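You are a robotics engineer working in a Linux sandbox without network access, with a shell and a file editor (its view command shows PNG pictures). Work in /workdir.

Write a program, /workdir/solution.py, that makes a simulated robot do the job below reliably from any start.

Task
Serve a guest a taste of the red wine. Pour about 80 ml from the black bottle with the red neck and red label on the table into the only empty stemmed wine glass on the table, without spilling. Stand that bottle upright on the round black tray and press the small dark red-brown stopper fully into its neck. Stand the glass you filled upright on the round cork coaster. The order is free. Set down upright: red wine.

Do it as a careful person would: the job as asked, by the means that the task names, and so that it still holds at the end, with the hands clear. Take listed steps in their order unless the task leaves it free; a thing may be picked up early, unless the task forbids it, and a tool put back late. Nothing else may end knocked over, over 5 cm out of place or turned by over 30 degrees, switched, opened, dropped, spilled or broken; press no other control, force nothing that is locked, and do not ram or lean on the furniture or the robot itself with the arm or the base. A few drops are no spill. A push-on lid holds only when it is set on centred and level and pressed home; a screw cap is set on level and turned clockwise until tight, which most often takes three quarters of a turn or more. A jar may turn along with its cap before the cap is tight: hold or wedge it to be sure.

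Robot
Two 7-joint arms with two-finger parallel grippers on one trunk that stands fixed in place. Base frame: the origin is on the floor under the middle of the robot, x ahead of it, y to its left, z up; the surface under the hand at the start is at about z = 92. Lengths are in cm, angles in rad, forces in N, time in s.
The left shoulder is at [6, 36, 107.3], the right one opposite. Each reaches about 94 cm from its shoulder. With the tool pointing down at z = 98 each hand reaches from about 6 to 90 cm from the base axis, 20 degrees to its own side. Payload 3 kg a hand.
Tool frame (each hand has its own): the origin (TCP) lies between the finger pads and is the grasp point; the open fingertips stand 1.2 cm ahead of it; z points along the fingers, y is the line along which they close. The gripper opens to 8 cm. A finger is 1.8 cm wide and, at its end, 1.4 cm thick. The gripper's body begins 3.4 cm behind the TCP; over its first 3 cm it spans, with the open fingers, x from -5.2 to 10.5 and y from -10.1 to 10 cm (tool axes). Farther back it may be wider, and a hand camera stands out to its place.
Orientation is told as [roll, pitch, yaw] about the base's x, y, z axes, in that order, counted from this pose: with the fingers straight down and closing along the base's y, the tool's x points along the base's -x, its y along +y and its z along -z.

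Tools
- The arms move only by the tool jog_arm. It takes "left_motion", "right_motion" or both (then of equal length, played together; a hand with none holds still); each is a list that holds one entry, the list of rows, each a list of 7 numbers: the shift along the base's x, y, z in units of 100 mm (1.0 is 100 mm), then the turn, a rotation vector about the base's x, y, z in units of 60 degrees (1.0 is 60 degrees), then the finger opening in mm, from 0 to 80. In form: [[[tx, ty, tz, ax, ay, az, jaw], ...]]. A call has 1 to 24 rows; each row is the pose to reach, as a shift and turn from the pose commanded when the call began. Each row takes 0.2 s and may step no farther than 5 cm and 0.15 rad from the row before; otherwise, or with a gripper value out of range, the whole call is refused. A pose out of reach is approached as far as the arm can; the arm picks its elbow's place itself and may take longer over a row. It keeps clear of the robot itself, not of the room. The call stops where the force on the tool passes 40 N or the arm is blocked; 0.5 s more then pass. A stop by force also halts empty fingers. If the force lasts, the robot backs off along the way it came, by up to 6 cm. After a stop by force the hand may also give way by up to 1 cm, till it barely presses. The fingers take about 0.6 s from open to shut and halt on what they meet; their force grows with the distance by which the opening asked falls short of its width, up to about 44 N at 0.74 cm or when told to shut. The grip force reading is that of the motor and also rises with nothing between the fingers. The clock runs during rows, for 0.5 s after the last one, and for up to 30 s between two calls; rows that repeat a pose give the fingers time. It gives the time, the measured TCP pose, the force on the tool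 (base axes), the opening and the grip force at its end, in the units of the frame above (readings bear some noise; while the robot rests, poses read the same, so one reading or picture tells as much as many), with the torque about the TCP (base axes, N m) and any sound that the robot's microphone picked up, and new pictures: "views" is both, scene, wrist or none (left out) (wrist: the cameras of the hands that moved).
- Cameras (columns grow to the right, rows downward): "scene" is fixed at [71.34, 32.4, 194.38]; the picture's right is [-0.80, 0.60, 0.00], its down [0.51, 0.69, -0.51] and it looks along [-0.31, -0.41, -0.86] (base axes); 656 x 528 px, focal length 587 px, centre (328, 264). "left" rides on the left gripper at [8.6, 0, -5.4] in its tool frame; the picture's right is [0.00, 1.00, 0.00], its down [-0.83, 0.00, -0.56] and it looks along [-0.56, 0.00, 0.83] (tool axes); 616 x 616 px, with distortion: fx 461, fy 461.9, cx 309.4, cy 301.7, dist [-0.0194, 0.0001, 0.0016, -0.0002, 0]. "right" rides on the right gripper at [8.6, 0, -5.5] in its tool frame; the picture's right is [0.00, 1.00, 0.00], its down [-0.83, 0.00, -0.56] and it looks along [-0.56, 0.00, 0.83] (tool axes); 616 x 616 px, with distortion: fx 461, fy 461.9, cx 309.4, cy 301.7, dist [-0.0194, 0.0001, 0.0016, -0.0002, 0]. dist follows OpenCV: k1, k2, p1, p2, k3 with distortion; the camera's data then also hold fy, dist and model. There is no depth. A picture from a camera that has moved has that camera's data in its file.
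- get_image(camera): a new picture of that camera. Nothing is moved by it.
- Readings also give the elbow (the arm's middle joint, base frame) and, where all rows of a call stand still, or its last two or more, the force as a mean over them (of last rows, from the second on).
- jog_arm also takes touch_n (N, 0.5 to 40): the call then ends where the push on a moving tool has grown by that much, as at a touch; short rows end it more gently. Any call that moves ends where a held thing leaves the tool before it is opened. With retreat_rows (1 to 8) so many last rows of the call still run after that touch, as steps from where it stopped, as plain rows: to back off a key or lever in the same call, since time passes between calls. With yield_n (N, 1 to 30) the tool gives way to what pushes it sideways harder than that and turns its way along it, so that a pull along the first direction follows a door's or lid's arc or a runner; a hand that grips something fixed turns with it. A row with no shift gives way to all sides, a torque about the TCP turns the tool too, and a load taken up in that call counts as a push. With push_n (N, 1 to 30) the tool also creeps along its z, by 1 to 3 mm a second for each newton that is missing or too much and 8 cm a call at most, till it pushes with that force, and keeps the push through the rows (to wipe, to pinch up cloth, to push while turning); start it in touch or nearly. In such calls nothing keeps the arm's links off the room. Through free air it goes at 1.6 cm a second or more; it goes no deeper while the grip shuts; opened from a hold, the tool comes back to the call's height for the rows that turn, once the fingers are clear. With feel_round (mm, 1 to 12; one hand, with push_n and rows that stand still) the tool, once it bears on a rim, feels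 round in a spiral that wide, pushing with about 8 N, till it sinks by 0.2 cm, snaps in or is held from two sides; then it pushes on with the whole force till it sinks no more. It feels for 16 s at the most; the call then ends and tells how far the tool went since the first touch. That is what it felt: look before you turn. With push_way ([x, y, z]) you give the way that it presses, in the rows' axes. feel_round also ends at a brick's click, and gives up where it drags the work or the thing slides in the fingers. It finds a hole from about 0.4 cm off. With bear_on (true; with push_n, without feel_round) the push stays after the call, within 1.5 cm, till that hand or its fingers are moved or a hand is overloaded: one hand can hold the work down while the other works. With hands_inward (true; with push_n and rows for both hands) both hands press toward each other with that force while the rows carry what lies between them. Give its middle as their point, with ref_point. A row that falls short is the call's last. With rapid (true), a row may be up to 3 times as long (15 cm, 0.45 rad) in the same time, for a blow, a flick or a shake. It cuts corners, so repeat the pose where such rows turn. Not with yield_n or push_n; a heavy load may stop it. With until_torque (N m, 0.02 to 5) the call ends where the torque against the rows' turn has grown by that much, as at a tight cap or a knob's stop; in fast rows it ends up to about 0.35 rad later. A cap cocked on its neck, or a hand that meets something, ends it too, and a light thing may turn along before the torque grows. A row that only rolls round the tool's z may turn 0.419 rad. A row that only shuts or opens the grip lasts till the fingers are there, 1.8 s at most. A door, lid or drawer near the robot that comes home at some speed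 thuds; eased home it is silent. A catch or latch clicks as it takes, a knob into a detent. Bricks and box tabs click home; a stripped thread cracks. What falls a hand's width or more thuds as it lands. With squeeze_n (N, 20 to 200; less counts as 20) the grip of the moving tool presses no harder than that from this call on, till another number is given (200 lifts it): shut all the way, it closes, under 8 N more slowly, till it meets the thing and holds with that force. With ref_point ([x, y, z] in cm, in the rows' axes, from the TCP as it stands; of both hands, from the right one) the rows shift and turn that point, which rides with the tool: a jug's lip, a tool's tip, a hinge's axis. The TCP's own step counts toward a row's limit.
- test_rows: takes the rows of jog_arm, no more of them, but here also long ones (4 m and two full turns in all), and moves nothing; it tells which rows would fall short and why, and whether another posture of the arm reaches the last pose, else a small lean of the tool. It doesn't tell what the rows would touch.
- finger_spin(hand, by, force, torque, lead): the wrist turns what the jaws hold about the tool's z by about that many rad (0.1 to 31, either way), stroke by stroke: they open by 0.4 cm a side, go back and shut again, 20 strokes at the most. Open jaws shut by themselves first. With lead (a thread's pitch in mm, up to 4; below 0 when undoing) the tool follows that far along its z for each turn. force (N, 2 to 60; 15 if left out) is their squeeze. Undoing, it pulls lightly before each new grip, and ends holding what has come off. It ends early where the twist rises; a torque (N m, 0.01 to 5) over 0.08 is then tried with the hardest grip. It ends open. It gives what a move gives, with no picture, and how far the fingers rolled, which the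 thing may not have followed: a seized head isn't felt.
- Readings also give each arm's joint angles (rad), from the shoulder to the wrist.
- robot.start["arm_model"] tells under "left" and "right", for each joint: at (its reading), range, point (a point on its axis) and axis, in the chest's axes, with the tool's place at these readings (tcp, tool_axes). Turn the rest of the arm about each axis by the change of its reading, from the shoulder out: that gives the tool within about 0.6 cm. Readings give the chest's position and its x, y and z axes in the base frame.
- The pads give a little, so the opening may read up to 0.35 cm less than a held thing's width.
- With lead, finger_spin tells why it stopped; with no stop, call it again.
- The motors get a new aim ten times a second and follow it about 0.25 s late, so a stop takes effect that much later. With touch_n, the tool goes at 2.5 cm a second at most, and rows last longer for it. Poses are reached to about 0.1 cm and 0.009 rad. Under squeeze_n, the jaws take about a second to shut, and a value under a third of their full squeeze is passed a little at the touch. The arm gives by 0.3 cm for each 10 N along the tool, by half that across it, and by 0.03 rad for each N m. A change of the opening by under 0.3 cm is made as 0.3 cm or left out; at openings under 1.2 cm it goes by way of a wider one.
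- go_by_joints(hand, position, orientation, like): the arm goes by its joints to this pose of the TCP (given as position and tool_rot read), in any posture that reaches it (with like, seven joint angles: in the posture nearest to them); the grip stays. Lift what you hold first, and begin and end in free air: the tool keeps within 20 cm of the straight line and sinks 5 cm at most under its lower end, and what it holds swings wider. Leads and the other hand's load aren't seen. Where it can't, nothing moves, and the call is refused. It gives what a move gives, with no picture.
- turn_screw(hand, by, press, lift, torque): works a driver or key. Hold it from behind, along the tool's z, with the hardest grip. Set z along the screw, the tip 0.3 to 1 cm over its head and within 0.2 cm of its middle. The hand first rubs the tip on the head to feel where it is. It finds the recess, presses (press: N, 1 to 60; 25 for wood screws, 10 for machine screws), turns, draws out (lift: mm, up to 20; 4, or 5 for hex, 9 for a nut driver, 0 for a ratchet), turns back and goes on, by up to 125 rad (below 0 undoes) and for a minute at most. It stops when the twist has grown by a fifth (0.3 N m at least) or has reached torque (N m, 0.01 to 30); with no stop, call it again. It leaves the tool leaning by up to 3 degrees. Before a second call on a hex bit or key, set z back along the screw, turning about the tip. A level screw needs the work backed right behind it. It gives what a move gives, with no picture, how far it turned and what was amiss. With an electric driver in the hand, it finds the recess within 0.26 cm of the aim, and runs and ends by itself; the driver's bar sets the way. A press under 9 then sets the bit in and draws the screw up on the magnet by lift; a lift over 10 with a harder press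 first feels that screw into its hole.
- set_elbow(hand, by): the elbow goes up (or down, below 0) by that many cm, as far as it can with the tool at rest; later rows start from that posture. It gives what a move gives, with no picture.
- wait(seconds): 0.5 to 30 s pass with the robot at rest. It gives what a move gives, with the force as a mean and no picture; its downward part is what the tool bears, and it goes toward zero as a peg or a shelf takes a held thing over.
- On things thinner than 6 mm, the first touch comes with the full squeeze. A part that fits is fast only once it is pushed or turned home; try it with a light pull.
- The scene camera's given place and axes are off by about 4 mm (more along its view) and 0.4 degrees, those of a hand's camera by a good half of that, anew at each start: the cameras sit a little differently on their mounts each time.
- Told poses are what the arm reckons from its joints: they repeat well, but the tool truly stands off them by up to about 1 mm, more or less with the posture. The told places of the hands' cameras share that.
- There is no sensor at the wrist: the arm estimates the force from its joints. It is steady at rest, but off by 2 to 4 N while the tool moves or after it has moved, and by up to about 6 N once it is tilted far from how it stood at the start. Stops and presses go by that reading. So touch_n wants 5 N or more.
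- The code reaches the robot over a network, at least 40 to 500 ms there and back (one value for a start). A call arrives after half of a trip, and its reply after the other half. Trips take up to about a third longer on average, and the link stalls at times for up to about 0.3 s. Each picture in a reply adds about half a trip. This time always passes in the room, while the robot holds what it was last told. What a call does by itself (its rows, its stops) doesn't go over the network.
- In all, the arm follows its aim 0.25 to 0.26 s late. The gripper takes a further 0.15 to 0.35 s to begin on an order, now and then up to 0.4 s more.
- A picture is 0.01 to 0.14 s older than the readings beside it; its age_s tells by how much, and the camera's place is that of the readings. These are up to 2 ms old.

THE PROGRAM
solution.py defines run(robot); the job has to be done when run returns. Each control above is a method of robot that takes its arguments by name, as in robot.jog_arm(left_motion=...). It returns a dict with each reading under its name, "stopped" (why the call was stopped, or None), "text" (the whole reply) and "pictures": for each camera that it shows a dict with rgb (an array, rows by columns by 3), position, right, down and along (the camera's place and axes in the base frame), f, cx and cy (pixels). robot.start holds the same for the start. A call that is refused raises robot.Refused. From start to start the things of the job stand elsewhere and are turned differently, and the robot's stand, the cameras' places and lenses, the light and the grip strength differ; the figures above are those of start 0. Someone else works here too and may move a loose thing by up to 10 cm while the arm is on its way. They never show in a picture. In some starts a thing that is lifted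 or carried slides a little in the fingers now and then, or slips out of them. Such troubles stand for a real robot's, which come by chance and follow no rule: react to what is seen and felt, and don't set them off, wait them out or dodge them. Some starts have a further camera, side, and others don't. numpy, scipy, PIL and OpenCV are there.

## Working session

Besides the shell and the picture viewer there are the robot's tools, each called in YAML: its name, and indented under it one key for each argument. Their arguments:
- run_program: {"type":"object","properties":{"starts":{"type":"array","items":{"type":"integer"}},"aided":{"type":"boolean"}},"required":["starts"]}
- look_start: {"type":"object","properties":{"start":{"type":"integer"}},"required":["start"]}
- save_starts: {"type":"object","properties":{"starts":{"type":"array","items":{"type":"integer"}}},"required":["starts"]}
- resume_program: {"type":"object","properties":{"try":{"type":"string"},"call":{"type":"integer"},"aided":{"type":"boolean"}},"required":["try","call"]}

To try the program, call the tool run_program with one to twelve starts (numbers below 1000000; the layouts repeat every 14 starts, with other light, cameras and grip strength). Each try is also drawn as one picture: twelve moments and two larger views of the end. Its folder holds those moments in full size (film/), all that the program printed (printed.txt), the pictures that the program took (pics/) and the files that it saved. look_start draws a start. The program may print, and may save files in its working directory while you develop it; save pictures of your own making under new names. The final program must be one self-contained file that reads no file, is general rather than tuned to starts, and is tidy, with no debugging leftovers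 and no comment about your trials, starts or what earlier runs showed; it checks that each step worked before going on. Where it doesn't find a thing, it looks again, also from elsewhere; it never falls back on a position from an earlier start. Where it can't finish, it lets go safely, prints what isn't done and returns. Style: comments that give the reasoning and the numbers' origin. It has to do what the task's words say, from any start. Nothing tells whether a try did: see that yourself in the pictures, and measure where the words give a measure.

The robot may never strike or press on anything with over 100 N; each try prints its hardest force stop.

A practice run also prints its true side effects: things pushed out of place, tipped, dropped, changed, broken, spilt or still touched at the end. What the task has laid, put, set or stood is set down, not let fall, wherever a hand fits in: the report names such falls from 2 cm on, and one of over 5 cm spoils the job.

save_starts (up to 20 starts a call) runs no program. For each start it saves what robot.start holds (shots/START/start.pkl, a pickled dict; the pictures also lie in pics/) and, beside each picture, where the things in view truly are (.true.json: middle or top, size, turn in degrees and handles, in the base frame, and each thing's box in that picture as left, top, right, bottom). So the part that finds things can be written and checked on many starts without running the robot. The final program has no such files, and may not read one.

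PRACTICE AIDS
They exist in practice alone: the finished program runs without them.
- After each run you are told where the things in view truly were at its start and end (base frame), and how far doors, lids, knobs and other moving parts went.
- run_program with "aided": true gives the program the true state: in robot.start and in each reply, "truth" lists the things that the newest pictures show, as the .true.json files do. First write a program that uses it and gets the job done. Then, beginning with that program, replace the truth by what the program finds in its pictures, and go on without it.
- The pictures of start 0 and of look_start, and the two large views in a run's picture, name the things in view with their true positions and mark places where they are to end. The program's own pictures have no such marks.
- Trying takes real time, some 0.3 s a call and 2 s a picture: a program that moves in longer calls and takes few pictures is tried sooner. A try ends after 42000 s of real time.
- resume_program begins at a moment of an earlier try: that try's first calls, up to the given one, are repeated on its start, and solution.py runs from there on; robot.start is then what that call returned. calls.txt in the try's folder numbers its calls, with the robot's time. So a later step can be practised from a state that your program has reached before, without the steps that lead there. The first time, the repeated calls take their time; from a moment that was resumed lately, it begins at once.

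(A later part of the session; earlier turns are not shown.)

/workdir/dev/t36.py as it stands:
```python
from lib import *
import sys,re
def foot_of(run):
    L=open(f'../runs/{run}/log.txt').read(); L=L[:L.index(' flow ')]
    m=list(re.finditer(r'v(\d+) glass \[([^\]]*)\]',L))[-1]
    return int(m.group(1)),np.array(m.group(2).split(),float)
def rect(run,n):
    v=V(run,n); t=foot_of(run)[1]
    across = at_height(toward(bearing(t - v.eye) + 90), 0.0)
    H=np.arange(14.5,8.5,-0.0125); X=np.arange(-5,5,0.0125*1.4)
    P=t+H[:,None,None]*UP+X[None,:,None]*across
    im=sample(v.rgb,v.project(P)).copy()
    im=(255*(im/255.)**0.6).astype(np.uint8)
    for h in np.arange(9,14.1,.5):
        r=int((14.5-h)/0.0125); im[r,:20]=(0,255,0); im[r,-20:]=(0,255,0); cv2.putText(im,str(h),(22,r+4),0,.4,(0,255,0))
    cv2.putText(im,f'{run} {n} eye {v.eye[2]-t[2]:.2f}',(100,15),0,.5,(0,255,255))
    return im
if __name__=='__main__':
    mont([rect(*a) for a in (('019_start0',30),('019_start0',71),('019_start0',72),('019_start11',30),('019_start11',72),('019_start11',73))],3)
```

View /workdir/runs/024_start42/film.png

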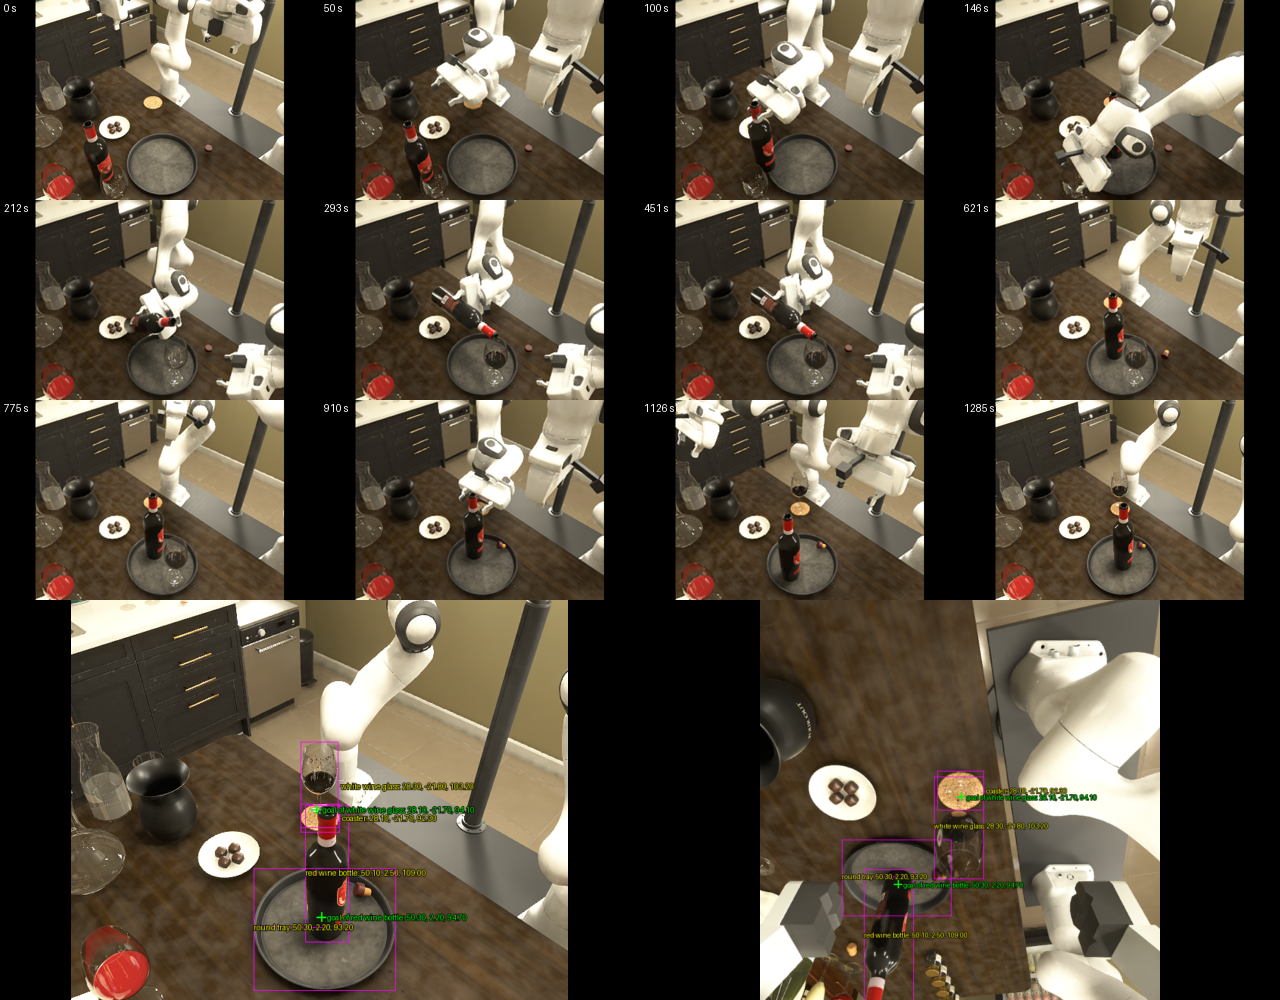

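```bash
cd /workdir/runs; sed -n 68,343p 024_start42/log.txt | grep -v ' jog_ ' | cut -c1-130 | awk 'NR<40 || NR%3==0'
```

```text
   v025 sag [-0.31] score 0.342 
   v026 tray [50.17  2.24 92.  ] score 0.079 NOT FOUND
   v027 tray [50.29  2.14 92.  ] score 0.245 
 177.7 swing2 l ok [ 47.65  21.96 142.     0.    90.    82.39] q[ 0.3 -0.2 -0.   1.3  0.   2.  -1.1] like[ 0.4 -0.2 -0.   1.3 -0. 
   v028 tray [50.1   2.18 92.  ] score 0.321 
   v028 glass [51.46  9.69 92.4 ] score 0.049 
 184.8 swing2 r ok [ 40.6   -3.57 134.4   -2.02   0.   180.  ] q[ 1.  -0.6  0.1  2.4 -1.7  1.1 -1.3] like[ 1.  -0.6  0.1  2.4 -1.7
   v030 tray [50.11  2.22 92.  ] score 0.275 
   v030 glass [51.44  9.75 92.4 ] score 0.048 
   v030 bottle [48.58 -3.99 92.4 ] score 0.113 
   v031 bottle [48.86 -3.82 92.4 ] score 0.000 
 198.8 swing2 l ok [ 45.25  25.93 135.7  -70.02  32.     0.  ] q[ 0.  -0.7 -0.1  2.2  0.9  1.3 -1.4] like[-0.  -0.7 -0.1  2.2  0.9
   v032 glass [51.26 10.3  92.35] score 0.417 
   v032 slide [ 0.5  -0.5  -0.6  -0.45] score 0.282 
   v033 glass [51.27 10.32 92.36] score 0.430 
   v033 slide [ 0.5  -0.5   0.45 -0.15] score 0.278 
   v034 glass [51.26 10.33 92.33] score 0.434 
   v034 slide [ 0.7 -0.7  0.6  0. ] score 0.281 
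   v035 flow [224.  79.   0.   0.   0.   1.] score 0.000 
   v036 flow [225.6  79.4   0.    0.    0.    1.6] score 0.000 
   v037 flow [227.2   80.04   0.     0.     0.     1.6 ] score 0.000 
   v038 flow [228.8   80.68   0.     0.     0.     1.6 ] score 0.000 
   v039 flow [230.4   81.32   0.     0.     0.     1.6 ] score 0.000 
   v040 flow [232.1   81.96   0.     0.     0.     1.6 ] score 0.000 
   v041 flow [233.7  82.6   0.    0.    0.    1.6] score 0.000 
   v042 flow [235.4   83.24   0.     0.     0.     1.6 ] score 0.000 
   v043 flow [237.    83.88   0.     0.     0.     1.6 ] score 0.000 
   v044 flow [238.6   84.52   0.     0.     0.     1.6 ] score 0.000 
   v045 flow [240.3   85.16   0.     0.     0.     1.6 ] score 0.000 
   v046 flow [241.9  85.8   0.    0.    0.    1.6] score 0.000 
   v047 flow [243.5   86.44   5.28   3.66   0.96   1.6 ] score 0.000 
   v048 flow [245.2   87.04  20.26  16.49   4.08   1.6 ] score 0.000 
   v049 flow [246.7   87.21  36.81  34.05   7.77   1.5 ] score 0.000 
   v050 flow [248.2   87.24  48.17  49.04   9.31   1.5 ] score 0.000 
   v051 flow [249.9   87.21  62.37  63.06   8.81   1.5 ] score 0.000 
   v052 poured [68.95] score 0.000 
   v053 flow [263.2   85.71  68.95  68.95   0.     1.  ] score 0.000 
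   v054 flow [264.8   85.79  83.19  83.19   0.     1.6 ] score 0.000 
   v055 poured [70.73] score 0.000 
   v058 flow [279.8   84.5   70.73  70.73   0.     1.6 ] score 0.000 
   v061 flow [285.    84.89  70.73  70.73   0.     1.7 ] score 0.000 
   v064 flow [290.1   85.29  72.51  71.96   0.31   1.6 ] score 0.000 
   v067 poured [72.51] score 0.000 
   v070 flow [307.8   84.23  72.51  72.51  -0.     1.5 ] score 0.000 
   v073 flow [312.4   84.59  72.51  72.51   0.     1.5 ] score 0.000 
   v076 flow [325.1   83.21  72.51  72.51   0.     1.  ] score 0.000 
   v079 flow [330.    83.55  72.51  72.51  -0.     1.6 ] score 0.000 
   v082 flow [334.8   83.93  72.51  72.51  -0.     1.6 ] score 0.000 
   v085 flow [339.6   84.32  72.51  72.51  -0.     1.6 ] score 0.000 
   v088 flow [344.5   84.7   72.51  72.51   0.     1.6 ] score 0.000 
   v091 flow [349.4   85.09  72.51  72.51  -0.     1.6 ] score 0.000 
   v094 flow [354.3   85.47  72.51  72.51   0.     1.6 ] score 0.000 
   v097 flow [359.2   85.85  84.97  81.14   2.27   1.6 ] score 0.000 
   v100 flow [372.6   84.43  72.51  72.51   0.     1.5 ] score 0.000 
   v103 flow [377.4   84.79  72.51  72.51  -0.     1.6 ] score 0.000 
   v106 flow [382.2   85.18  72.51  72.51   0.     1.6 ] score 0.000 
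   v109 poured [72.51] score 0.000 
   v112 flow [400.    84.14  72.51  72.51   0.     1.6 ] score 0.000 
   v115 flow [404.7   84.52  72.51  72.51  -0.     1.5 ] score 0.000 
   v118 flow [409.5   84.89  72.51  72.51  -0.     1.6 ] score 0.000 
   v121 flow [414.3   85.27  72.51  72.51  -0.     1.6 ] score 0.000 
   v124 flow [419.2   85.65  72.51  72.51  -0.     1.6 ] score 0.000 
   v127 poured [72.51] score 0.000 
   v130 flow [437.9   84.63  72.51  72.84  -0.51   1.6 ] score 0.000 
   v133 flow [442.7   85.07  72.51  72.51   0.     1.6 ] score 0.000 
   v136 flow [447.6   85.45  72.51  72.51  -0.     1.6 ] score 0.000 
   v139 flow [452.4   85.82  84.97  81.46   2.38   1.5 ] score 0.000 
   v142 flow [465.6   84.4   74.29  74.29   0.     1.5 ] score 0.000 
   v145 flow [470.5   84.79  72.51  72.15  -0.33   1.6 ] score 0.000 
   v148 flow [475.2   85.15  86.75  83.42   2.75   1.5 ] score 0.000 
   v150 slide [ 0.3  -0.3  -0.15 -0.15] score 0.283 
   v151 glass [51.43  9.84 92.4 ] score 0.099 
```

```bash
cd /workdir/runs; sed -n 344,470p 024_start42/log.txt | cut -c1-190
```

```text
STEP stopper 510.0 wall 16:58:45
 515.2 swing2 r ok [ 24.76 -71.33 138.   -62.    60.   180.  ] q[-1.  -0.7 -0.1  2.1 -0.1  1.2 -3.1] like[-1.  -0.7 -0.   2.1 -0.   1.2 -3.1]
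 517.1 swing2 l ok [ 31.23  32.02 142.     0.    90.    87.56] q[ 0.2 -0.7 -0.   1.7 -0.   2.1 -1.4] like[ 0.2 -0.7 -0.   1.7 -0.   2.1 -1.4]
   v152 rest [31.91 11.94 92.    0.    0.  ] score 0.632  true None
 524.4 swing2 l ok [ 31.91  11.94 138.     0.    90.    27.86] q[ 0.7 -0.5  0.   1.7  0.   1.9  0.2] like[ 0.7 -0.5  0.   1.7  0.   1.9  0.3]
   v153 stopper [31.83 11.84 92.  ] score 0.418 
 529.7 jog_ l [ 31.88  11.82 114.81] q[ 0.7 -0.7  0.   2.5  0.   1.3  0.2] F[ 1. -0.  3.] w8.0    
   v154 stopper [31.91 11.88 92.  ] score 0.323 
 534.1 jog_ l [ 31.9   11.91 101.64] q[ 0.7 -0.5  0.1  2.8  0.   0.9  0.2] F[1. 0. 2.] w8.0    
   v155 stopper [32.   11.91 92.  ] score 0.249 
 540.2 jog_ l [32.02 11.93 94.81] q[ 0.7 -0.4  0.1  2.8  0.   0.7  0.2] F[1. 0. 3.] w5.5 {'touch_n': 7}   
 542.2 jog_ l [32.02 11.93 94.81] q[ 0.7 -0.4  0.1  2.8  0.   0.7  0.2] F[1. 0. 3.] w3.18 {'squeeze_n': 200}   
 544.5 jog_ l [31.99 11.93 99.31] q[ 0.7 -0.5  0.   2.8  0.   0.9  0.2] F[ 1. -1. -0.] w3.18    
   v156 sag [0.04] score 0.564 
 549.4 jog_ l [ 31.98  11.9  132.04] q[ 0.7 -0.6  0.   2.   0.   1.7  0.2] F[ 0.  0. -1.] w3.18    
 550.2 jog_ l [ 32.05  11.79 131.95] q[ 0.7 -0.6  0.   2.   0.   1.7  0.2] F[0. 0. 1.] w0.0  stopped in row 1 (left hand): the held thing left the tool; the commanded pose is now the measure
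TROUBLE the left hand lost its hold
STEP let_go 551.6 wall 17:00:31
 552.9 jog_ r [ 24.75 -71.33 137.99] q[-1.  -0.7 -0.1  2.1 -0.1  1.2 -3.1] F[-1.  0.  0.] w8.0    
 554.7 jog_ l [ 32.05  11.79 131.95] q[ 0.7 -0.6  0.   2.   0.   1.7  0.2] F[1. 0. 1.] w8.0    
 556.2 jog_ l [ 32.01  11.79 138.01] q[ 0.7 -0.5  0.   1.7  0.   1.9  0.2] F[ 1. -0. -1.] w8.0    
STEP stopper 556.2 wall 17:00:42
 559.5 swing2 l ok [ 31.31  31.78 142.     0.    90.    87.89] q[ 0.2 -0.7 -0.   1.7 -0.   2.1 -1.4] like[ 0.2 -0.7 -0.   1.7 -0.   2.1 -1.4]
   v157 rest [34.58 12.79 92.   67.   20.  ] score 0.658  true None
 566.3 swing2 l ok [ 34.58  12.79 138.     0.    90.   250.  ] q[ 1.2 -0.5 -0.3  1.7 -0.2  1.9 -3.5] like[ 1.2 -0.5 -0.3  1.7 -0.2  1.9 -3.5]
 570.6 jog_ l [ 34.5   12.79 105.76] q[ 1.1 -0.6 -0.4  2.6 -0.3  1.1 -3.5] F[ 0. -0.  2.] w8.0    
   v158 rest [34.56 12.68 92.   67.   10.  ] score 0.629  true None
 578.8 jog_ l [34.56 12.69 94.6 ] q[ 1.3 -0.4 -0.7  2.8 -0.4  0.7 -3.6] F[-0. -0.  1.] w5.5 {'touch_n': 7} stopped in row 17 (left hand): the force on the tool changed by as much as was aske
TROUBLE the hand met something on its way round the stopper
STEP let_go 578.8 wall 17:01:39
 580.1 jog_ r [ 24.75 -71.32 137.99] q[-1.  -0.7 -0.1  2.1 -0.1  1.2 -3.1] F[-1. -1. -1.] w8.0    
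 581.8 jog_ l [34.55 12.69 94.64] q[ 1.3 -0.4 -0.7  2.8 -0.4  0.7 -3.6] F[-0.  0.  1.] w8.0    
 585.7 jog_ l [ 34.62  12.74 138.  ] q[ 1.6 -0.6 -0.5  1.7 -0.3  1.9 -3.5] F[ 1.  0. -0.] w8.0    
STEP survey 585.7 wall 17:01:55
 588.9 swing2 l ok [ 42.14  28.6  140.     0.    70.   180.  ] q[ 0.2 -0.7 -0.   1.9 -0.1  1.5 -2.9] like[ 0.2 -0.7  0.   1.9 -0.1  1.5 -2.9]
 592.8 swing2 r ok [ 42.14 -17.4  140.     0.    70.   180.  ] q[ 0.5 -0.5  0.1  1.8 -0.1  1.5 -2.6] like[ 0.5 -0.5  0.1  1.8 -0.1  1.5 -2.6]
 595.0 swing2 r ok [ 62.14 -21.4  140.     0.    54.   180.  ] q[ 0.3 -0.2  0.   1.7 -0.2  1.1 -2.8] like[ 0.3 -0.2  0.   1.7 -0.2  1.1 -2.8]
 598.6 swing2 r ok [ 24.76 -71.33 138.   -62.    60.   180.  ] q[-1.  -0.7 -0.1  2.1 -0.1  1.2 -3.1] like[-1.  -0.7 -0.   2.1 -0.   1.2 -3.1]
 600.4 swing2 l ok [ 62.14  28.6  140.     0.    54.   180.  ] q[ 0.2 -0.3 -0.   1.7 -0.1  1.  -3. ] like[ 0.1 -0.3  0.   1.7 -0.1  1.  -3. ]
 602.6 swing2 l ok [ 58.14   4.6  140.   -20.    54.   180.  ] q[ 0.5 -0.1  0.   1.6 -0.2  1.1 -2.9] like[ 0.6 -0.1  0.   1.6 -0.1  1.1 -2.9]
   v163 tray [50.46  2.27 92.  ] score 0.344 
   v163 coaster [ 27.64 -27.71  92.  ] score 0.240 
   v163 stopper [34.88 12.6  92.  ] score 0.055 NOT FOUND
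 610.6 swing2 l ok [ 32.55  32.58 142.     0.    90.    84.22] q[ 0.1 -0.6 -0.   1.7 -0.   2.  -1.3] like[ 0.1 -0.6 -0.   1.7 -0.   2.1 -1.3]
   v164 stopper [33.99 13.69 92.  ] score 0.076 NOT FOUND
   v164 rest [35.66 12.88 92.   90.   20.  ] score 0.703  true None
   v164 bottle [49.16 -3.62 92.4 ] score 0.009 
   v164 glass [51.47  9.93 92.4 ] score 0.064 
STEP stopper 612.0 wall 17:03:11
   v165 rest [35.31 12.77 92.   90.   20.  ] score 0.661  true None
 620.9 swing2 l ok [ 35.31  12.77 138.     0.    90.    70.  ] q[ 0.6 -0.4  0.   1.7  0.   1.9 -0.6] like[ 0.7 -0.4  0.   1.7  0.   1.9 -0.6]
 625.2 jog_ l [ 35.33  12.79 105.79] q[ 0.6 -0.5  0.   2.6  0.   1.  -0.6] F[1. 0. 2.] w8.0    
   v166 rest [35.38 12.82 92.   90.   20.  ] score 0.786  true None
 633.6 jog_ l [35.36 12.83 93.81] q[ 0.6 -0.3  0.   2.8  0.   0.7 -0.6] F[1. 0. 3.] w5.5 {'touch_n': 7}   
 635.5 jog_ l [35.36 12.82 93.82] q[ 0.6 -0.3  0.   2.8  0.   0.7 -0.6] F[1. 0. 3.] w3.4 {'squeeze_n': 200}   
 640.9 jog_ l [ 35.29  12.74 137.99] q[ 0.6 -0.4  0.   1.7  0.   1.9 -0.6] F[ 0. -2. -0.] w3.4    
 644.4 swing2 l ok [ 28.   -14.   138.     0.    90.   201.24] q[ 1.1  0.2  0.1  1.1 -0.   1.9 -2.3] like[ 1.2  0.1  0.   1.1 -0.   1.9 -2.4]
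 649.5 jog_ l [ 28.07 -13.99  96.49] q[ 1.   0.1  0.1  2.2 -0.   0.8 -2.3] F[0. 0. 1.] w3.4    
 652.5 jog_ l [ 28.   -14.04  93.83] q[ 1.1  0.2  0.   2.2 -0.   0.8 -2.3] F[ 1. -0.  2.] w3.4 {'touch_n': 5} stopped in row 11 (left hand): the force on the tool changed by as much as was a
 655.8 jog_ l [ 28.01 -14.04  93.83] q[ 1.1  0.2  0.   2.2 -0.   0.8 -2.3] F[ 1. -0.  1.] w7.97    
 659.6 jog_ l [ 28.03 -13.98 137.96] q[ 1.1  0.2  0.1  1.1 -0.   1.9 -2.4] F[ 1. -0. -1.] w7.97    
   v167 rest [ 28.24 -15.15  92.    90.   260.  ] score 0.393  true None
 667.7 swing2 l ok [ 24.78  71.31 138.    62.    60.   180.  ] q[-1.  -0.7 -0.1  2.1 -0.1  1.2 -3.1] like[-1.  -0.7 -0.   2.1 -0.   1.2 -3.1]
 672.1 swing2 r ok [  28.24  -15.15  138.   -100.     75.    180.  ] q[ 0.8 -0.5  0.   1.7 -0.1  2.1 -0.6] like[ 0.8 -0.5  0.   1.7 -0.1  2.1 -0.6]
 676.4 jog_ r [ 28.2  -15.17 105.8 ] q[ 0.8 -0.6  0.   2.7 -0.1  1.3 -0.5] F[-0. -1. -1.] w8.0    
   v168 rest [ 28.08 -15.07  92.    90.   250.  ] score 0.670  true None
 685.0 jog_ r [ 28.13 -15.08  93.77] q[ 0.8 -0.4  0.1  2.8 -0.1  1.  -0.3] F[0. 0. 1.] w5.5 {'touch_n': 7}   
 686.8 jog_ r [ 28.13 -15.08  93.78] q[ 0.8 -0.4  0.1  2.8 -0.1  1.  -0.3] F[ 0. -0.  1.] w3.09 {'squeeze_n': 200}   
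 692.3 jog_ r [ 28.24 -15.14 137.99] q[ 0.8 -0.5  0.   1.7 -0.1  2.1 -0.6] F[ 0. -2. -1.] w3.09    
 694.7 swing1 r ok [ 42.51   4.82 138.   -14.76  58.75 214.35] q[ 0.9 -0.1  0.1  1.5 -0.5  1.6 -1.3] like[ 1.  -0.1  0.   1.4 -0.5  1.6 -1.3]
 696.7 swing0 r ok [ 44.75  17.04 138.03   2.4   45.1  200.77] q[ 0.9  0.1  0.2  1.3 -0.7  1.3 -1.6] like[ 1.   0.1  0.1  1.3 -0.7  1.3 -1.7]
 698.2 swing0 r ok [ 42.    30.   138.    16.38  31.   180.  ] q[ 1.2  0.4  0.1  1.1 -0.9  1.1 -2. ] like[ 1.2  0.4  0.   1.1 -0.9  1.1 -2. ]
 698.2 swing1 r ok [ 42.    30.   138.    16.38  31.   180.  ] q[ 1.2  0.4  0.1  1.1 -0.9  1.1 -2. ] like[ 1.2  0.4  0.   1.1 -0.9  1.1 -2. ]
 698.2 swing2 r ok [ 42.    30.   138.    16.38  31.   180.  ] q[ 1.2  0.4  0.1  1.1 -0.9  1.1 -2. ] like[ 1.2  0.4  0.   1.1 -0.9  1.1 -2. ]
 703.3 jog_ r [42.06 30.08 96.49] q[ 1.2  0.6 -0.1  1.7 -1.5  0.7 -1.1] F[-0.  0. -2.] w3.08    
 705.8 jog_ r [42.02 29.99 94.81] q[ 1.2  0.6 -0.1  1.7 -1.5  0.7 -1.1] F[ 2.  1. -1.] w3.08 {'touch_n': 5} stopped in row 8 (right hand): the force on the tool changed by as much as was ask
 709.2 jog_ r [42.03 29.98 94.82] q[ 1.2  0.6 -0.1  1.7 -1.5  0.7 -1.1] F[ 2.  1. -1.] w7.97    
 713.0 jog_ r [ 42.02  30.05 137.97] q[ 1.1  0.4  0.1  1.1 -0.9  1.1 -2. ] F[-1.  2. -2.] w7.97    
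   v169 rest [43.02 30.29 92.   67.   20.  ] score 0.694  true None
 722.4 swing2 r ok [ 24.76 -71.33 138.   -62.    60.   180.  ] q[-1.  -0.7 -0.1  2.1 -0.1  1.2 -3.1] like[-1.  -0.7 -0.   2.1 -0.   1.2 -3.1]
 725.5 swing2 l ok [  43.02   30.29  138.   -160.     80.    360.  ] q[ 0.1 -0.3 -0.   1.6  0.1  2.  -2.7] like[ 0.1 -0.3 -0.   1.6  0.1  2.  -2.7]
 729.7 jog_ l [ 43.02  30.29 105.87] q[ 0.1 -0.4 -0.   2.5  0.1  1.2 -2.7] F[ 1. -0.  2.] w7.97    
   v170 rest [42.84 30.24 92.   67.   20.  ] score 0.646  true None
 738.3 jog_ l [42.88 30.29 93.81] q[ 0.2 -0.2 -0.   2.7  0.1  0.9 -2.7] F[0. 0. 3.] w5.48 {'touch_n': 7}   
 740.2 jog_ l [42.88 30.29 93.82] q[ 0.2 -0.2 -0.   2.7  0.1  0.9 -2.7] F[0. 0. 3.] w3.15 {'squeeze_n': 200}   
 745.8 jog_ l [ 42.98  30.2  137.94] q[ 0.2 -0.3 -0.   1.6  0.1  2.  -2.6] F[-1. -1. -1.] w3.14    
 748.7 swing2 l ok [ 36.   -20.   138.   -16.81  33.   180.  ] q[ 1.1 -0.1  0.1  1.7 -0.9  1.  -1.9] like[ 1.2 -0.1  0.   1.7 -0.9  1.1 -1.9]
 753.8 jog_ l [ 36.   -19.98  96.54] q[ 1.2  0.3  0.   2.1 -1.6  0.7 -0.9] F[4. 0. 3.] w3.14    
 756.4 jog_ l [ 36.03 -19.98  94.65] q[ 1.2  0.3  0.   2.1 -1.7  0.7 -0.9] F[3. 1. 3.] w3.14 {'touch_n': 5} stopped in row 8 (left hand): the force on the tool changed by as much as was aske
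 759.6 jog_ l [ 35.93 -19.98  94.65] q[ 1.2  0.3  0.   2.1 -1.7  0.7 -0.9] F[3. 1. 2.] w8.0    
 763.5 jog_ l [ 36.09 -20.01 137.96] q[ 1.1 -0.1  0.1  1.6 -0.9  1.1 -1.9] F[ 4.  1. -0.] w8.0    
   v171 rest [ 36.04 -19.89  92.     0.     0.  ] score 0.932  true None
 774.6 swing2 l ok [ 32.25 -12.84 138.   -46.74  80.     0.  ] q[ 1.   0.   0.1  1.3 -0.1  1.7  0.3] like[ 1.1  0.   0.   1.3 -0.   1.7  0.3]
 776.4 jog_ l [ 36.01 -19.85 137.91] q[ 1.   0.4  0.1  0.7 -0.1  1.8  0.3] F[ 0.  0. -0.] w8.0    
 781.5 jog_ l [ 36.06 -19.86 114.82] q[ 0.9  0.1  0.2  1.8 -0.1  1.1  0.3] F[ 2. -0.  2.] w8.0    
   v173 stopper [ 35.97 -20.    92.  ] score 0.337 
 785.9 jog_ l [ 36.01 -19.97 101.68] q[ 1.   0.2  0.1  2.  -0.1  0.8  0.3] F[ 2. -0.  2.] w8.0    
   v174 stopper [ 36.07 -20.04  92.  ] score 0.243 
 792.2 jog_ l [ 36.04 -20.08  94.74] q[ 1.   0.3  0.1  2.  -0.1  0.6  0.4] F[2. 0. 4.] w5.5 {'touch_n': 7}   
 794.0 jog_ l [ 36.04 -20.08  94.78] q[ 1.   0.3  0.1  2.  -0.1  0.6  0.4] F[1. 0. 3.] w3.17 {'squeeze_n': 200}   
 796.3 jog_ l [ 36.03 -20.08  99.29] q[ 1.   0.3  0.1  2.  -0.1  0.7  0.3] F[ 1.  0. -0.] w3.17    
   v175 sag [-0.03] score 0.585 
 801.1 jog_ l [ 36.09 -20.01 132.01] q[ 1.   0.2  0.1  1.2 -0.1  1.6  0.3] F[ 0. -1. -1.] w3.17    
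 804.7 jog_ l [ 49.22  -3.64 131.98] q[ 0.8  0.  -0.   1.4 -0.1  1.5  0.3] F[1. 0. 1.] w3.17    
   v176 bottle [49.1  -3.79 92.4 ] score 0.173 
   v176 plug [-0.04  0.05 -2.8  -0.06 -0.2 ] score 0.000 
 809.0 jog_ l [ 49.13  -3.9  129.79] q[ 0.8  0.  -0.   1.5 -0.   1.4  0.3] F[1. 1. 2.] w3.17 {'touch_n': 6}   
 810.5 jog_ l [ 49.15  -3.8  129.05] q[ 0.8  0.  -0.   1.6 -0.   1.4  0.3] F[ 2. -1.  3.] w3.17 {'touch_n': 6}   
 811.6 jog_ l [ 49.15  -3.8  129.05] q[ 0.8  0.  -0.   1.6 -0.   1.4  0.3] F[ 2. -1.  3.] w3.17    
 812.7 jog_ l [ 49.16  -3.8  129.05] q[ 0.8  0.  -0.   1.6 -0.   1.4  0.3] F[ 2. -1.  3.] w3.17    
 813.8 jog_ l [ 49.16  -3.8  129.05] q[ 0.8  0.  -0.   1.6 -0.   1.4  0.3] F[ 2. -1.  3.] w3.17    
 814.9 jog_ l [ 49.15  -3.97 129.03] q[ 0.8  0.  -0.   1.5 -0.   1.4  0.3] F[2. 0. 3.] w3.17    
 818.5 jog_ l [ 49.06  -3.88 128.18] q[ 0.8 -0.  -0.   1.6 -0.   1.4  0.3] F[ 4.  1. 28.] w3.16 {'push_n': 30}   
 819.5 jog_ l [ 49.13  -3.91 128.2 ] q[ 0.8 -0.  -0.   1.6 -0.   1.4  0.3] F[1. 0. 4.] w3.16    
   v177 sag [-0.31] score 0.440 
   v177 pushed [2.48 0.01] score 0.000 
 823.8 jog_ l [ 48.94  -3.85 126.95] q[ 0.8 -0.  -0.   1.6 -0.1  1.3  0.3] F[-1.  1. 28.] w2.5 {'push_n': 30}   [('heard', 'thud')]
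 825.5 jog_ l [ 48.97  -3.92 127.17] q[ 0.8 -0.   0.   1.6 -0.   1.4  0.3] F[1. 1. 1.] w0.0  stopped in row 1 (left hand): the held thing left the tool; the commanded pose is now the measure
TROUBLE the left hand lost its hold
STEP let_go 825.5 wall 17:12:41
 826.7 jog_ r [ 24.76 -71.34 138.06] q[-1.  -0.7 -0.1  2.1 -0.1  1.2 -3.1] F[-0.  0. -1.] w7.97    
 828.7 jog_ l [ 48.98  -3.91 127.18] q[ 0.8 -0.   0.   1.6 -0.   1.4  0.3] F[1. 1. 1.] w8.0    
 830.3 jog_ l [ 48.95  -3.82 137.97] q[ 0.8  0.1  0.   1.1 -0.1  1.7  0.3] F[ 2. -1. -1.] w8.0    
STEP stopper 830.3 wall 17:12:52
 833.2 swing2 l ok [ 48.19  16.14 142.     0.    90.    87.85] q[ 0.6 -0.1 -0.1  1.2 -0.   2.  -1.1] like[ 0.5 -0.1 -0.   1.2 -0.   2.  -1.1]
   v178 rest [ 39.07   1.79  92.4   67.   310.  ] score 0.617  true None
 840.6 swing2 l ok [ 51.47   9.93 138.   -29.82  60.   180.  ] q[ 0.8 -0.4 -0.2  1.8 -0.1  1.2 -3.1] like[ 0.8 -0.4 -0.2  1.8 -0.1  1.1 -3.1]
```

```bash
cd /workdir/runs; for d in 024_*; do echo "== $d"; grep ' flow \| poured ' $d/log.txt | awk '{ $1=""; print }' | sed 's/score.*//' | grep -v ' 0\. 0\. 0\. ' | head -24 | tr -s ' ' | tr '\n' '|' | sed 's/ flow //g; s/\[//g; s/\]//g'; echo; done
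```

```text
== 024_start42
243.5 86.44 5.28 3.66 0.96 1.6  |245.2 87.04 20.26 16.49 4.08 1.6  |246.7 87.21 36.81 34.05 7.77 1.5  |248.2 87.24 48.17 49.04 9.31 1.5  |249.9 87.21 62.37 63.06 8.81 1.5  | poured 68.95 |263.2 85.71 68.95 68.95 0. 1.  |264.8 85.79 83.19 83.19 0. 1.6  | poured 70.73 |276.5 84.29 70.73 70.73 0. 1.  |278.1 84.37 70.73 70.73 0. 1.6  |279.8 84.5 70.73 70.73 0. 1.6  |281.5 84.63 70.73 70.73 0. 1.6  |283.2 84.76 70.73 70.73 -0. 1.7  |285. 84.89 70.73 70.73 0. 1.7  |286.6 85.03 70.73 70.73 0. 1.6  |288.5 85.16 70.73 70.73 0. 1.6  |290.1 85.29 72.51 71.96 0.31 1.6  |291.7 85.4 70.73 71.44 0.11 1.6  |293.3 85.53 84.97 80.88 2.56 1.6  | poured 72.51 |304.7 84.03 72.51 72.51 0. 1.  |306.2 84.11 72.51 72.51 0. 1.5  |307.8 84.23 72.51 72.51 -0. 1.5  |
== 024_start43
176.7 84.52 2.88 1.35 0.36 0.8  |177.5 84.83 7.38 4.41 1.16 0.8  |178.4 84.97 9.22 7.62 1.87 0.8  |179.2 85.1 21.18 15.27 3.74 0.8  |180.1 85.19 15.66 18.35 4.01 0.8  |180.9 85.27 23.02 22.81 4.54 0.8  |181.9 85.35 31.13 29.28 5.08 0.8  |182.7 85.41 25.78 29.84 4.15 0.8  |183.6 85.5 26.7 30.11 3.16 0.8  |184.4 85.6 28.54 29.56 1.94 0.8  |185.3 85.72 29.71 31.06 2.03 0.8  |186.2 85.84 31.13 30.67 1.02 0.8  |187. 85.98 46.75 37.84 2.52 0.8  |187.9 86.1 39.65 41.62 3.46 0.8  |188.7 86.19 42.49 44.14 3.6 0.8  |189.6 86.28 51.01 49.32 4.2 0.8  |190.4 86.37 56.69 54.82 4.88 0.8  |191.3 86.41 49.59 54.62 3.61 0.8  |192.1 86.48 55.27 55.08 2.49 0.8  |192.9 86.56 58.11 58.8 3.38 0.8  |193.8 86.61 59.53 60.11 2.7 0.8  |194.7 86.67 70.73 65.3 3.1 0.8  |195.5 86.69 68.95 68.75 3.51 0.8  |196.4 86.69 83.19 78.9 5.91 0.8  |
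== 024_start44
168.1 86.16 7.38 3.85 0.98 1.  |169.2 86.54 12.9 9.61 2.31 1.  |170.2 86.68 20.26 17.19 3.96 1.  |171.3 86.79 26.7 25.54 5.38 1.  |172.4 86.87 32.55 33. 6.06 1.  |173.5 86.92 28.54 33.68 4.53 1.1  |174.5 87.03 27.62 32.13 2.78 1.  |175.6 87.16 39.65 36.06 2.55 1.  |176.7 87.3 36.81 37.08 1.89 1.  |177.8 87.46 53.85 46.89 3.82 1.1  |178.9 87.58 62.37 59.15 6.47 1.1  |179.9 87.57 62.37 65.32 6.83 1.  |181. 87.51 63.79 67.84 5.48 1.  |182.1 87.46 83.19 79.26 6.99 1.  | poured 76.07 |
== 024_start45
187.1 85.2 2.4 1.12 0.31 0.8  |187.9 85.51 10.14 5.55 1.5 0.8  |188.8 85.65 23.94 15.5 4.02 0.8  |189.6 85.73 33.97 27.24 6.83 0.8  |190.5 85.76 42.49 39.6 9.12 0.8  |191.3 85.75 51.01 50.72 10.79 0.8  |192.2 85.71 49.59 56.61 10.15 0.8  |193. 85.64 53.85 59.06 8.39 0.8  |193.9 85.6 70.73 66.74 7.87 0.8  |194.7 85.52 60.95 66.74 5.91 0.8  |195.6 85.48 59.53 65.41 3.87 0.8  |196.4 85.49 62.37 64.81 2.58 0.8  |197.3 85.52 63.79 65.37 2.04 0.8  |198.2 85.56 67.17 65.67 1.16 0.8  |199. 85.62 65.39 64.4 0.05 0.8  |199.8 85.7 65.39 66.67 1.26 0.8  |200.7 85.75 67.17 67.71 1.29 0.8  |201.5 85.79 67.17 67.58 0.83 0.8  |202.4 85.84 68.95 68.33 0.74 0.8  |203.2 85.89 68.95 68.71 0.61 0.8  |204.1 85.94 70.73 70.38 1.05 0.8  |204.9 85.99 77.85 74.36 1.94 0.8  |205.8 86.01 74.29 75.53 1.86 0.8  |206.6 86.04 74.29 76.09 1.72 0.8  |
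== 024_start46
238.7 87.24 6.46 4.49 1.34 1.4  |240.2 87.48 10.14 9.69 2.52 1.4  |241.6 87.67 20.26 18.82 4.47 1.4  |243. 87.81 33.97 31.42 6.45 1.4  |244.4 87.88 33.97 37.36 6.09 1.4  |245.8 87.96 49.59 47.65 6.28 1.4  |247.2 88.03 38.23 43.2 2.03 1.4  |248.6 88.25 42.49 43.2 1.01 1.4  |250. 88.49 56.69 50.58 1.83 1.4  |251.5 88.71 74.29 71.6 8.58 1.4  | poured 72.51 |265. 87.21 72.51 72.51 0. 1.  |266.4 87.29 84.97 84.97 0. 1.4  | poured 72.51 |278.5 85.79 74.29 74.29 0. 1.  |279.9 85.87 74.29 74.29 0. 1.4  |281.3 85.98 72.51 72.81 -0.64 1.4  |282.9 86.11 72.51 72.31 -0.48 1.4  |284.3 86.24 74.29 73.4 -0. 1.4  |285.8 86.35 72.51 73.21 0.12 1.4  |287.3 86.46 72.51 72.67 -0.13 1.4  |288.8 86.58 72.51 72.15 -0.36 1.5  |290.2 86.71 72.51 72.51 -0. 1.4  |291.7 86.82 72.51 72.51 -0. 1.4  |
== 024_start47
174.9 85.88 0.96 0.56 0.16 1.1  |176.1 86.32 4.8 3.26 0.9 1.1  |177.3 86.73 13.82 10.49 2.79 1.1  |178.5 86.88 8.3 11.52 2.5 1.2  |179.7 87.05 16.58 15.84 2.89 1.2  |180.8 87.21 25.78 22.6 3.77 1.1  |182. 87.33 35.39 32.04 5.16 1.1  |183.2 87.42 41.07 42.42 7.2 1.1  |184.4 87.46 48.17 49.2 6.64 1.2  |185.6 87.51 52.43 53.78 5.51 1.2  |186.8 87.57 52.43 54.99 3.79 1.2  |188. 87.66 55.27 56.41 2.72 1.2  |189.2 87.77 72.51 66.47 4.29 1.2  |190.3 87.76 63.79 67.77 3.66 1.1  |191.5 87.76 83.19 79.53 6.02 1.1  | poured 81.41 |
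== 024_start48
173. 85.64 16.58 9.84 2.63 1.2  |174.3 85.81 22.1 19.98 4.86 1.2  |175.5 85.91 36.81 34.02 7.63 1.2  |176.8 85.94 33.97 39.59 7.02 1.2  |178. 85.98 41.07 42.14 4.85 1.2  |179.3 86.08 53.85 51.2 5.41 1.2  |180.5 86.16 55.27 55.46 4.54 1.2  |181.8 86.23 55.27 59.33 4.54 1.2  |183. 86.27 62.37 62.31 3.53 1.2  |184.3 86.31 63.79 63.54 2.15 1.2  |185.5 86.38 59.53 62.63 1.36 1.2  |186.8 86.49 65.39 64.78 1.39 1.2  |188. 86.57 67.17 65.89 0.9 1.2  |189.2 86.66 81.41 75.94 3.48 1.2  | poured 79.63 |
== 024_start49
180.2 85.56 27.62 16.57 4.89 1.1  |181.3 85.65 31.13 29.5 7.92 1.1  |182.4 85.67 43.91 44.04 10.59 1.1  |183.5 85.62 48.17 52.69 10.24 1.1  |184.6 85.56 53.85 54.84 6.32 1.1  |185.7 85.58 55.27 58.11 5.29 1.1  |186.8 85.6 60.95 60.67 3.74 1.1  |187.9 85.65 56.69 59.81 2.19 1.1  |189.1 85.74 56.69 58.11 0.62 1.1  |190.2 85.89 59.53 58.67 0.37 1.1  |191.3 86.03 77.85 69.53 3.21 1.1  |192.4 86.04 68.95 72.96 4.06 1.1  |193.5 86.02 81.41 80.66 5.35 1.1  | poured 77.85 |
== 024_start50
217. 86.44 20.26 13.76 4.09 1.3  |218.4 86.58 32.55 30.36 8.17 1.3  |219.8 86.59 23.02 31.13 5.86 1.3  |221.2 86.67 33.97 32.19 2.26 1.4  |222.6 86.88 38.23 36.14 2. 1.4  |224. 87.09 49.59 48.8 6. 1.4  |225.3 87.18 59.53 58.32 6.41 1.3  |226.7 87.17 52.43 57.83 3.85 1.3  |228.1 87.24 55.27 55.64 0.69 1.3  |229.5 87.43 68.95 63.71 2.22 1.4  |230.9 87.51 72.51 73.38 5.28 1.4  | poured 79.63 |
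== 024_start51
187.3 86.12 13.82 9.56 2.87 1.4  |188.7 86.31 23.02 21.64 5.92 1.4  |190.2 86.39 26.7 29.41 6.22 1.4  |191.6 86.47 35.39 34.92 4.74 1.4  |193.1 86.59 45.33 43.99 5.17 1.4  |194.5 86.71 49.59 51. 5.46 1.4  |195.9 86.8 53.85 54.94 4.19 1.4  |197.4 86.9 55.27 56.17 2.37 1.4  |198.9 87.04 58.11 58.28 1.83 1.4  |200.3 87.18 67.17 64.89 2.89 1.4  |201.7 87.23 74.29 73.5 4.61 1.4  | poured 76.07 |
== 024_start52
197.2 86.12 17.5 12.18 3.63 1.4  |198.6 86.28 27.62 26.11 6.98 1.4  |200. 86.33 35.39 37.57 8.31 1.4  |201.4 86.34 45.33 45.15 6.52 1.4  |202.8 86.41 51.01 51.85 5.72 1.4  |204.3 86.48 59.53 59.69 5.46 1.4  |205.7 86.5 65.39 65.58 4.78 1.4  |207.1 86.47 74.29 73.8 5.29 1.4  | poured 83.19 |
== 024_start53
242.2 88.12 22.1 15.32 3.8 1.7  |244.1 88.31 31.13 31.03 6.56 1.7  |245.8 88.39 42.49 44.19 7.65 1.7  |247.6 88.43 55.27 54.29 6.18 1.7  |249.4 88.47 60.95 62.89 5.77 1.7  |251. 88.44 74.29 73.02 5.79 1.6  | poured 81.41 |
```

```bash
cd /workdir/runs; for d in 02[1-4]_*; do echo "$d $(grep ' plug \| pushed ' $d/log.txt | awk '{ $1=""; print }' | tr -s ' ' | tr '\n' '|' | sed 's/score 0.000//g')"; done; cat ../dev/t56.py ../dev/t53.py
```

```text
021_start28  plug [-0.03 0.02 -2.8 0.2 0.21] | pushed [1. 1.7] score 1.000|
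021_start29  plug [-0.04 -0.01 -2.8 0.03 0.01] | pushed [1.02 1.75] score 1.000|
021_start30  plug [-0.09 0.03 -2.8 0.19 0.32] | pushed [1.03 1.74] score 1.000|
021_start32  plug [-0.13 0.03 -2.8 0.17 0.16] | pushed [1.07 1.7 ] score 1.000|
021_start33  plug [-0.01 0.01 -2.8 -0.04 0.08] | pushed [0.99 1.71] score 1.000|
021_start34  plug [-0.01 0.01 -2.8 -0.13 0.02] | pushed [0.96 1.74] score 1.000|
021_start36  plug [-0.04 0.03 -2.8 0.06 -0.06] | pushed [0.51 1.77] score 1.000|
021_start37  plug [-0.11 0.02 -2.8 0.04 0.18] | pushed [1.04 1.73] score 1.000|
021_start38  plug [-0.01 -0.02 -2.8 0.09 -0.05] | pushed [1.05 1.65] score 1.000|
021_start39  plug [ 0.05 -0.03 -2.8 -0.03 -0.09] | pushed [0.94 1.76] score 1.000|
021_start40  plug [ 0.01 -0.01 -2.8 -0.03 -0.33] | pushed [0.97 1.8 ] score 1.000|
021_start41  plug [-0.07 0.09 -2.8 -0.02 -0.08] | pushed [0.98 1.72] score 1.000|
022_start0 
022_start1  plug [-0.11 0.06 -2.8 0.07 0.13] | pushed [0.31 1.83] score 1.000|
022_start11 
022_start12  plug [-0.04 0.01 -2.8 0.15 -0.11] | pushed [1.03 1.81] score 1.000|
022_start4 
022_start5 
022_start7  plug [-0.08 0.03 -2.8 0.17 0.06] | pushed [0.97 1.87] score 1.000|
022_start9  plug [-0.07 0.01 -2.8 0.16 0.03] | pushed [1.04 1.66] score 1.000|
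023_start0  plug [-0.07 0.04 -2.8 0.07 -0.25] | pushed [1.03 1.74] score 1.000|
023_start10  plug [-0.11 0.02 -2.8 0.05 -0.08] | pushed [ 2.8 -0.1] | pushed [ 2.83 -0.13] | plug [-0.06 0.01 -2.83 -0.11 0.03] | pushed [1.08 1.83] score 1.000|
023_start13  plug [-0.02 0.01 -2.8 -0.15 -0.09] | pushed [0.63 1.79] score 1.000|
023_start2  plug [-0.13 0.02 -2.8 0.22 -0.09] | pushed [ 2.85 -0.01] | pushed [ 2.85 -0.01] | plug [-0.09 0.03 -2.85 -0.02 -0.02] | pushed [ 2.85 -0.01] | pushed [1.13 1.71] score 1.000|
023_start3  plug [-0.11 0.08 -2.8 0.05 -0.35] | pushed [1.06 1.78] score 1.000|
023_start5  plug [-0.05 -0.01 -2.8 -0.08 0.04] | pushed [1.06 1.64] score 1.000|
023_start6  plug [-0.09 0.02 -2.8 0.25 -0.01] | pushed [0.99 1.85] score 1.000|
023_start9  plug [ 0. 0. -2.8 -0.12 0.19] | pushed [1. 1.77] score 1.000|
024_start42  plug [-0.04 0.05 -2.8 -0.06 -0.2 ] | pushed [2.48 0.01] |
024_start43  plug [-0.09 0.01 -2.8 0.26 0.2 ] | pushed [0.98 1.72] score 1.000|
024_start44  plug [-0.03 -0.01 -2.8 0.24 -0.04] | pushed [1.05 1.65] score 1.000|
024_start45  plug [-0.14 0.05 -2.8 0.17 -0.05] | pushed [0.98 1.79] score 1.000|
024_start46  plug [-0.04 -0.01 -2.8 0.02 0.11] | pushed [2.55 0.08] | pushed [0.36 1.64] score 1.000|
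024_start47  plug [-0.03 -0.01 -2.8 0.12 0.45] | pushed [0.76 1.59] score 1.000|
024_start48  plug [-0.05 0.03 -2.8 -0.13 0.05] | pushed [2.73 0.11] | pushed [2.71 0.13] | plug [-0.17 0.07 -2.71 0.17 -0.05] | pushed [0.95 1.75] score 1.000|
024_start49  plug [ 0.05 0.01 -2.8 0.06 -0.01] | pushed [1.06 1.71] score 1.000|
024_start50  plug [-0.09 0.06 -2.8 0.16 0.15] | pushed [1.07 1.7 ] score 1.000|
024_start51  plug [-0.1 0.04 -2.8 0.36 0.05] | pushed [0.98 1.86] score 1.000|
024_start52  plug [ 0.01 0.04 -2.8 -0.06 0.09] | pushed [1. 1.77] score 1.000|
024_start53  plug [-0.04 0.01 -2.8 0.02 0.61] | pushed [1.02 1.61] score 1.000|
from t36 import *
ims=[]
for n in (28,29,30,32,33,34,36,37,38,39,40,41):
    run=f'021_start{n}'; L=open(f'../runs/{run}/log.txt').read()
    m=re.search(r'v(\d+) poured \[([^\]]*)\]',L); im=rect(run,int(m[1])); cv2.putText(im,m[2],(250,40),0,.7,(0,255,255),2); ims.append(im)
mont(ims,4,.75)
import glob,re
for d in sorted(glob.glob('/workdir/runs/01[4-9]_*')+glob.glob('/workdir/runs/02*')):
    try: L=open(d+'/log.txt').read().split('\n')
    except: continue
    out=[];grips=0;last=None
    for i,l in enumerate(L):
        m=re.match(r'\s*([\d.]+) (jog_|wait) ([lr]) \[\s*([-\d.]+)\s+([-\d.]+)\s+([-\d.]+)\s*\].* w([\d.]+)',l)
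        if m:
            t,p,w=float(m[1]),[float(m[k]) for k in (4,5,6)],float(m[7])
            if 'squeeze_n' in l and w>1:
                last=(t,p,w); name='glass' if w>7 and p[2]>110 else 'body' if w>7 else 'neck' if p[2]>110 else 'stop'; out.append(name[0])
        if l.startswith('TROUBLE') and ('lost' in l or 'slid' in l) and last:
            out[-1]=f"[{name} {'out' if 'lost' in l else 'slid'} dt{t-last[0]:.1f} dz{p[2]-last[1][2]:.1f} dxy{((p[0]-last[1][0])**2+(p[1]-last[1][1])**2)**.5:.0f}]"
    print(d.split('/')[-1],' '.join(out))
```

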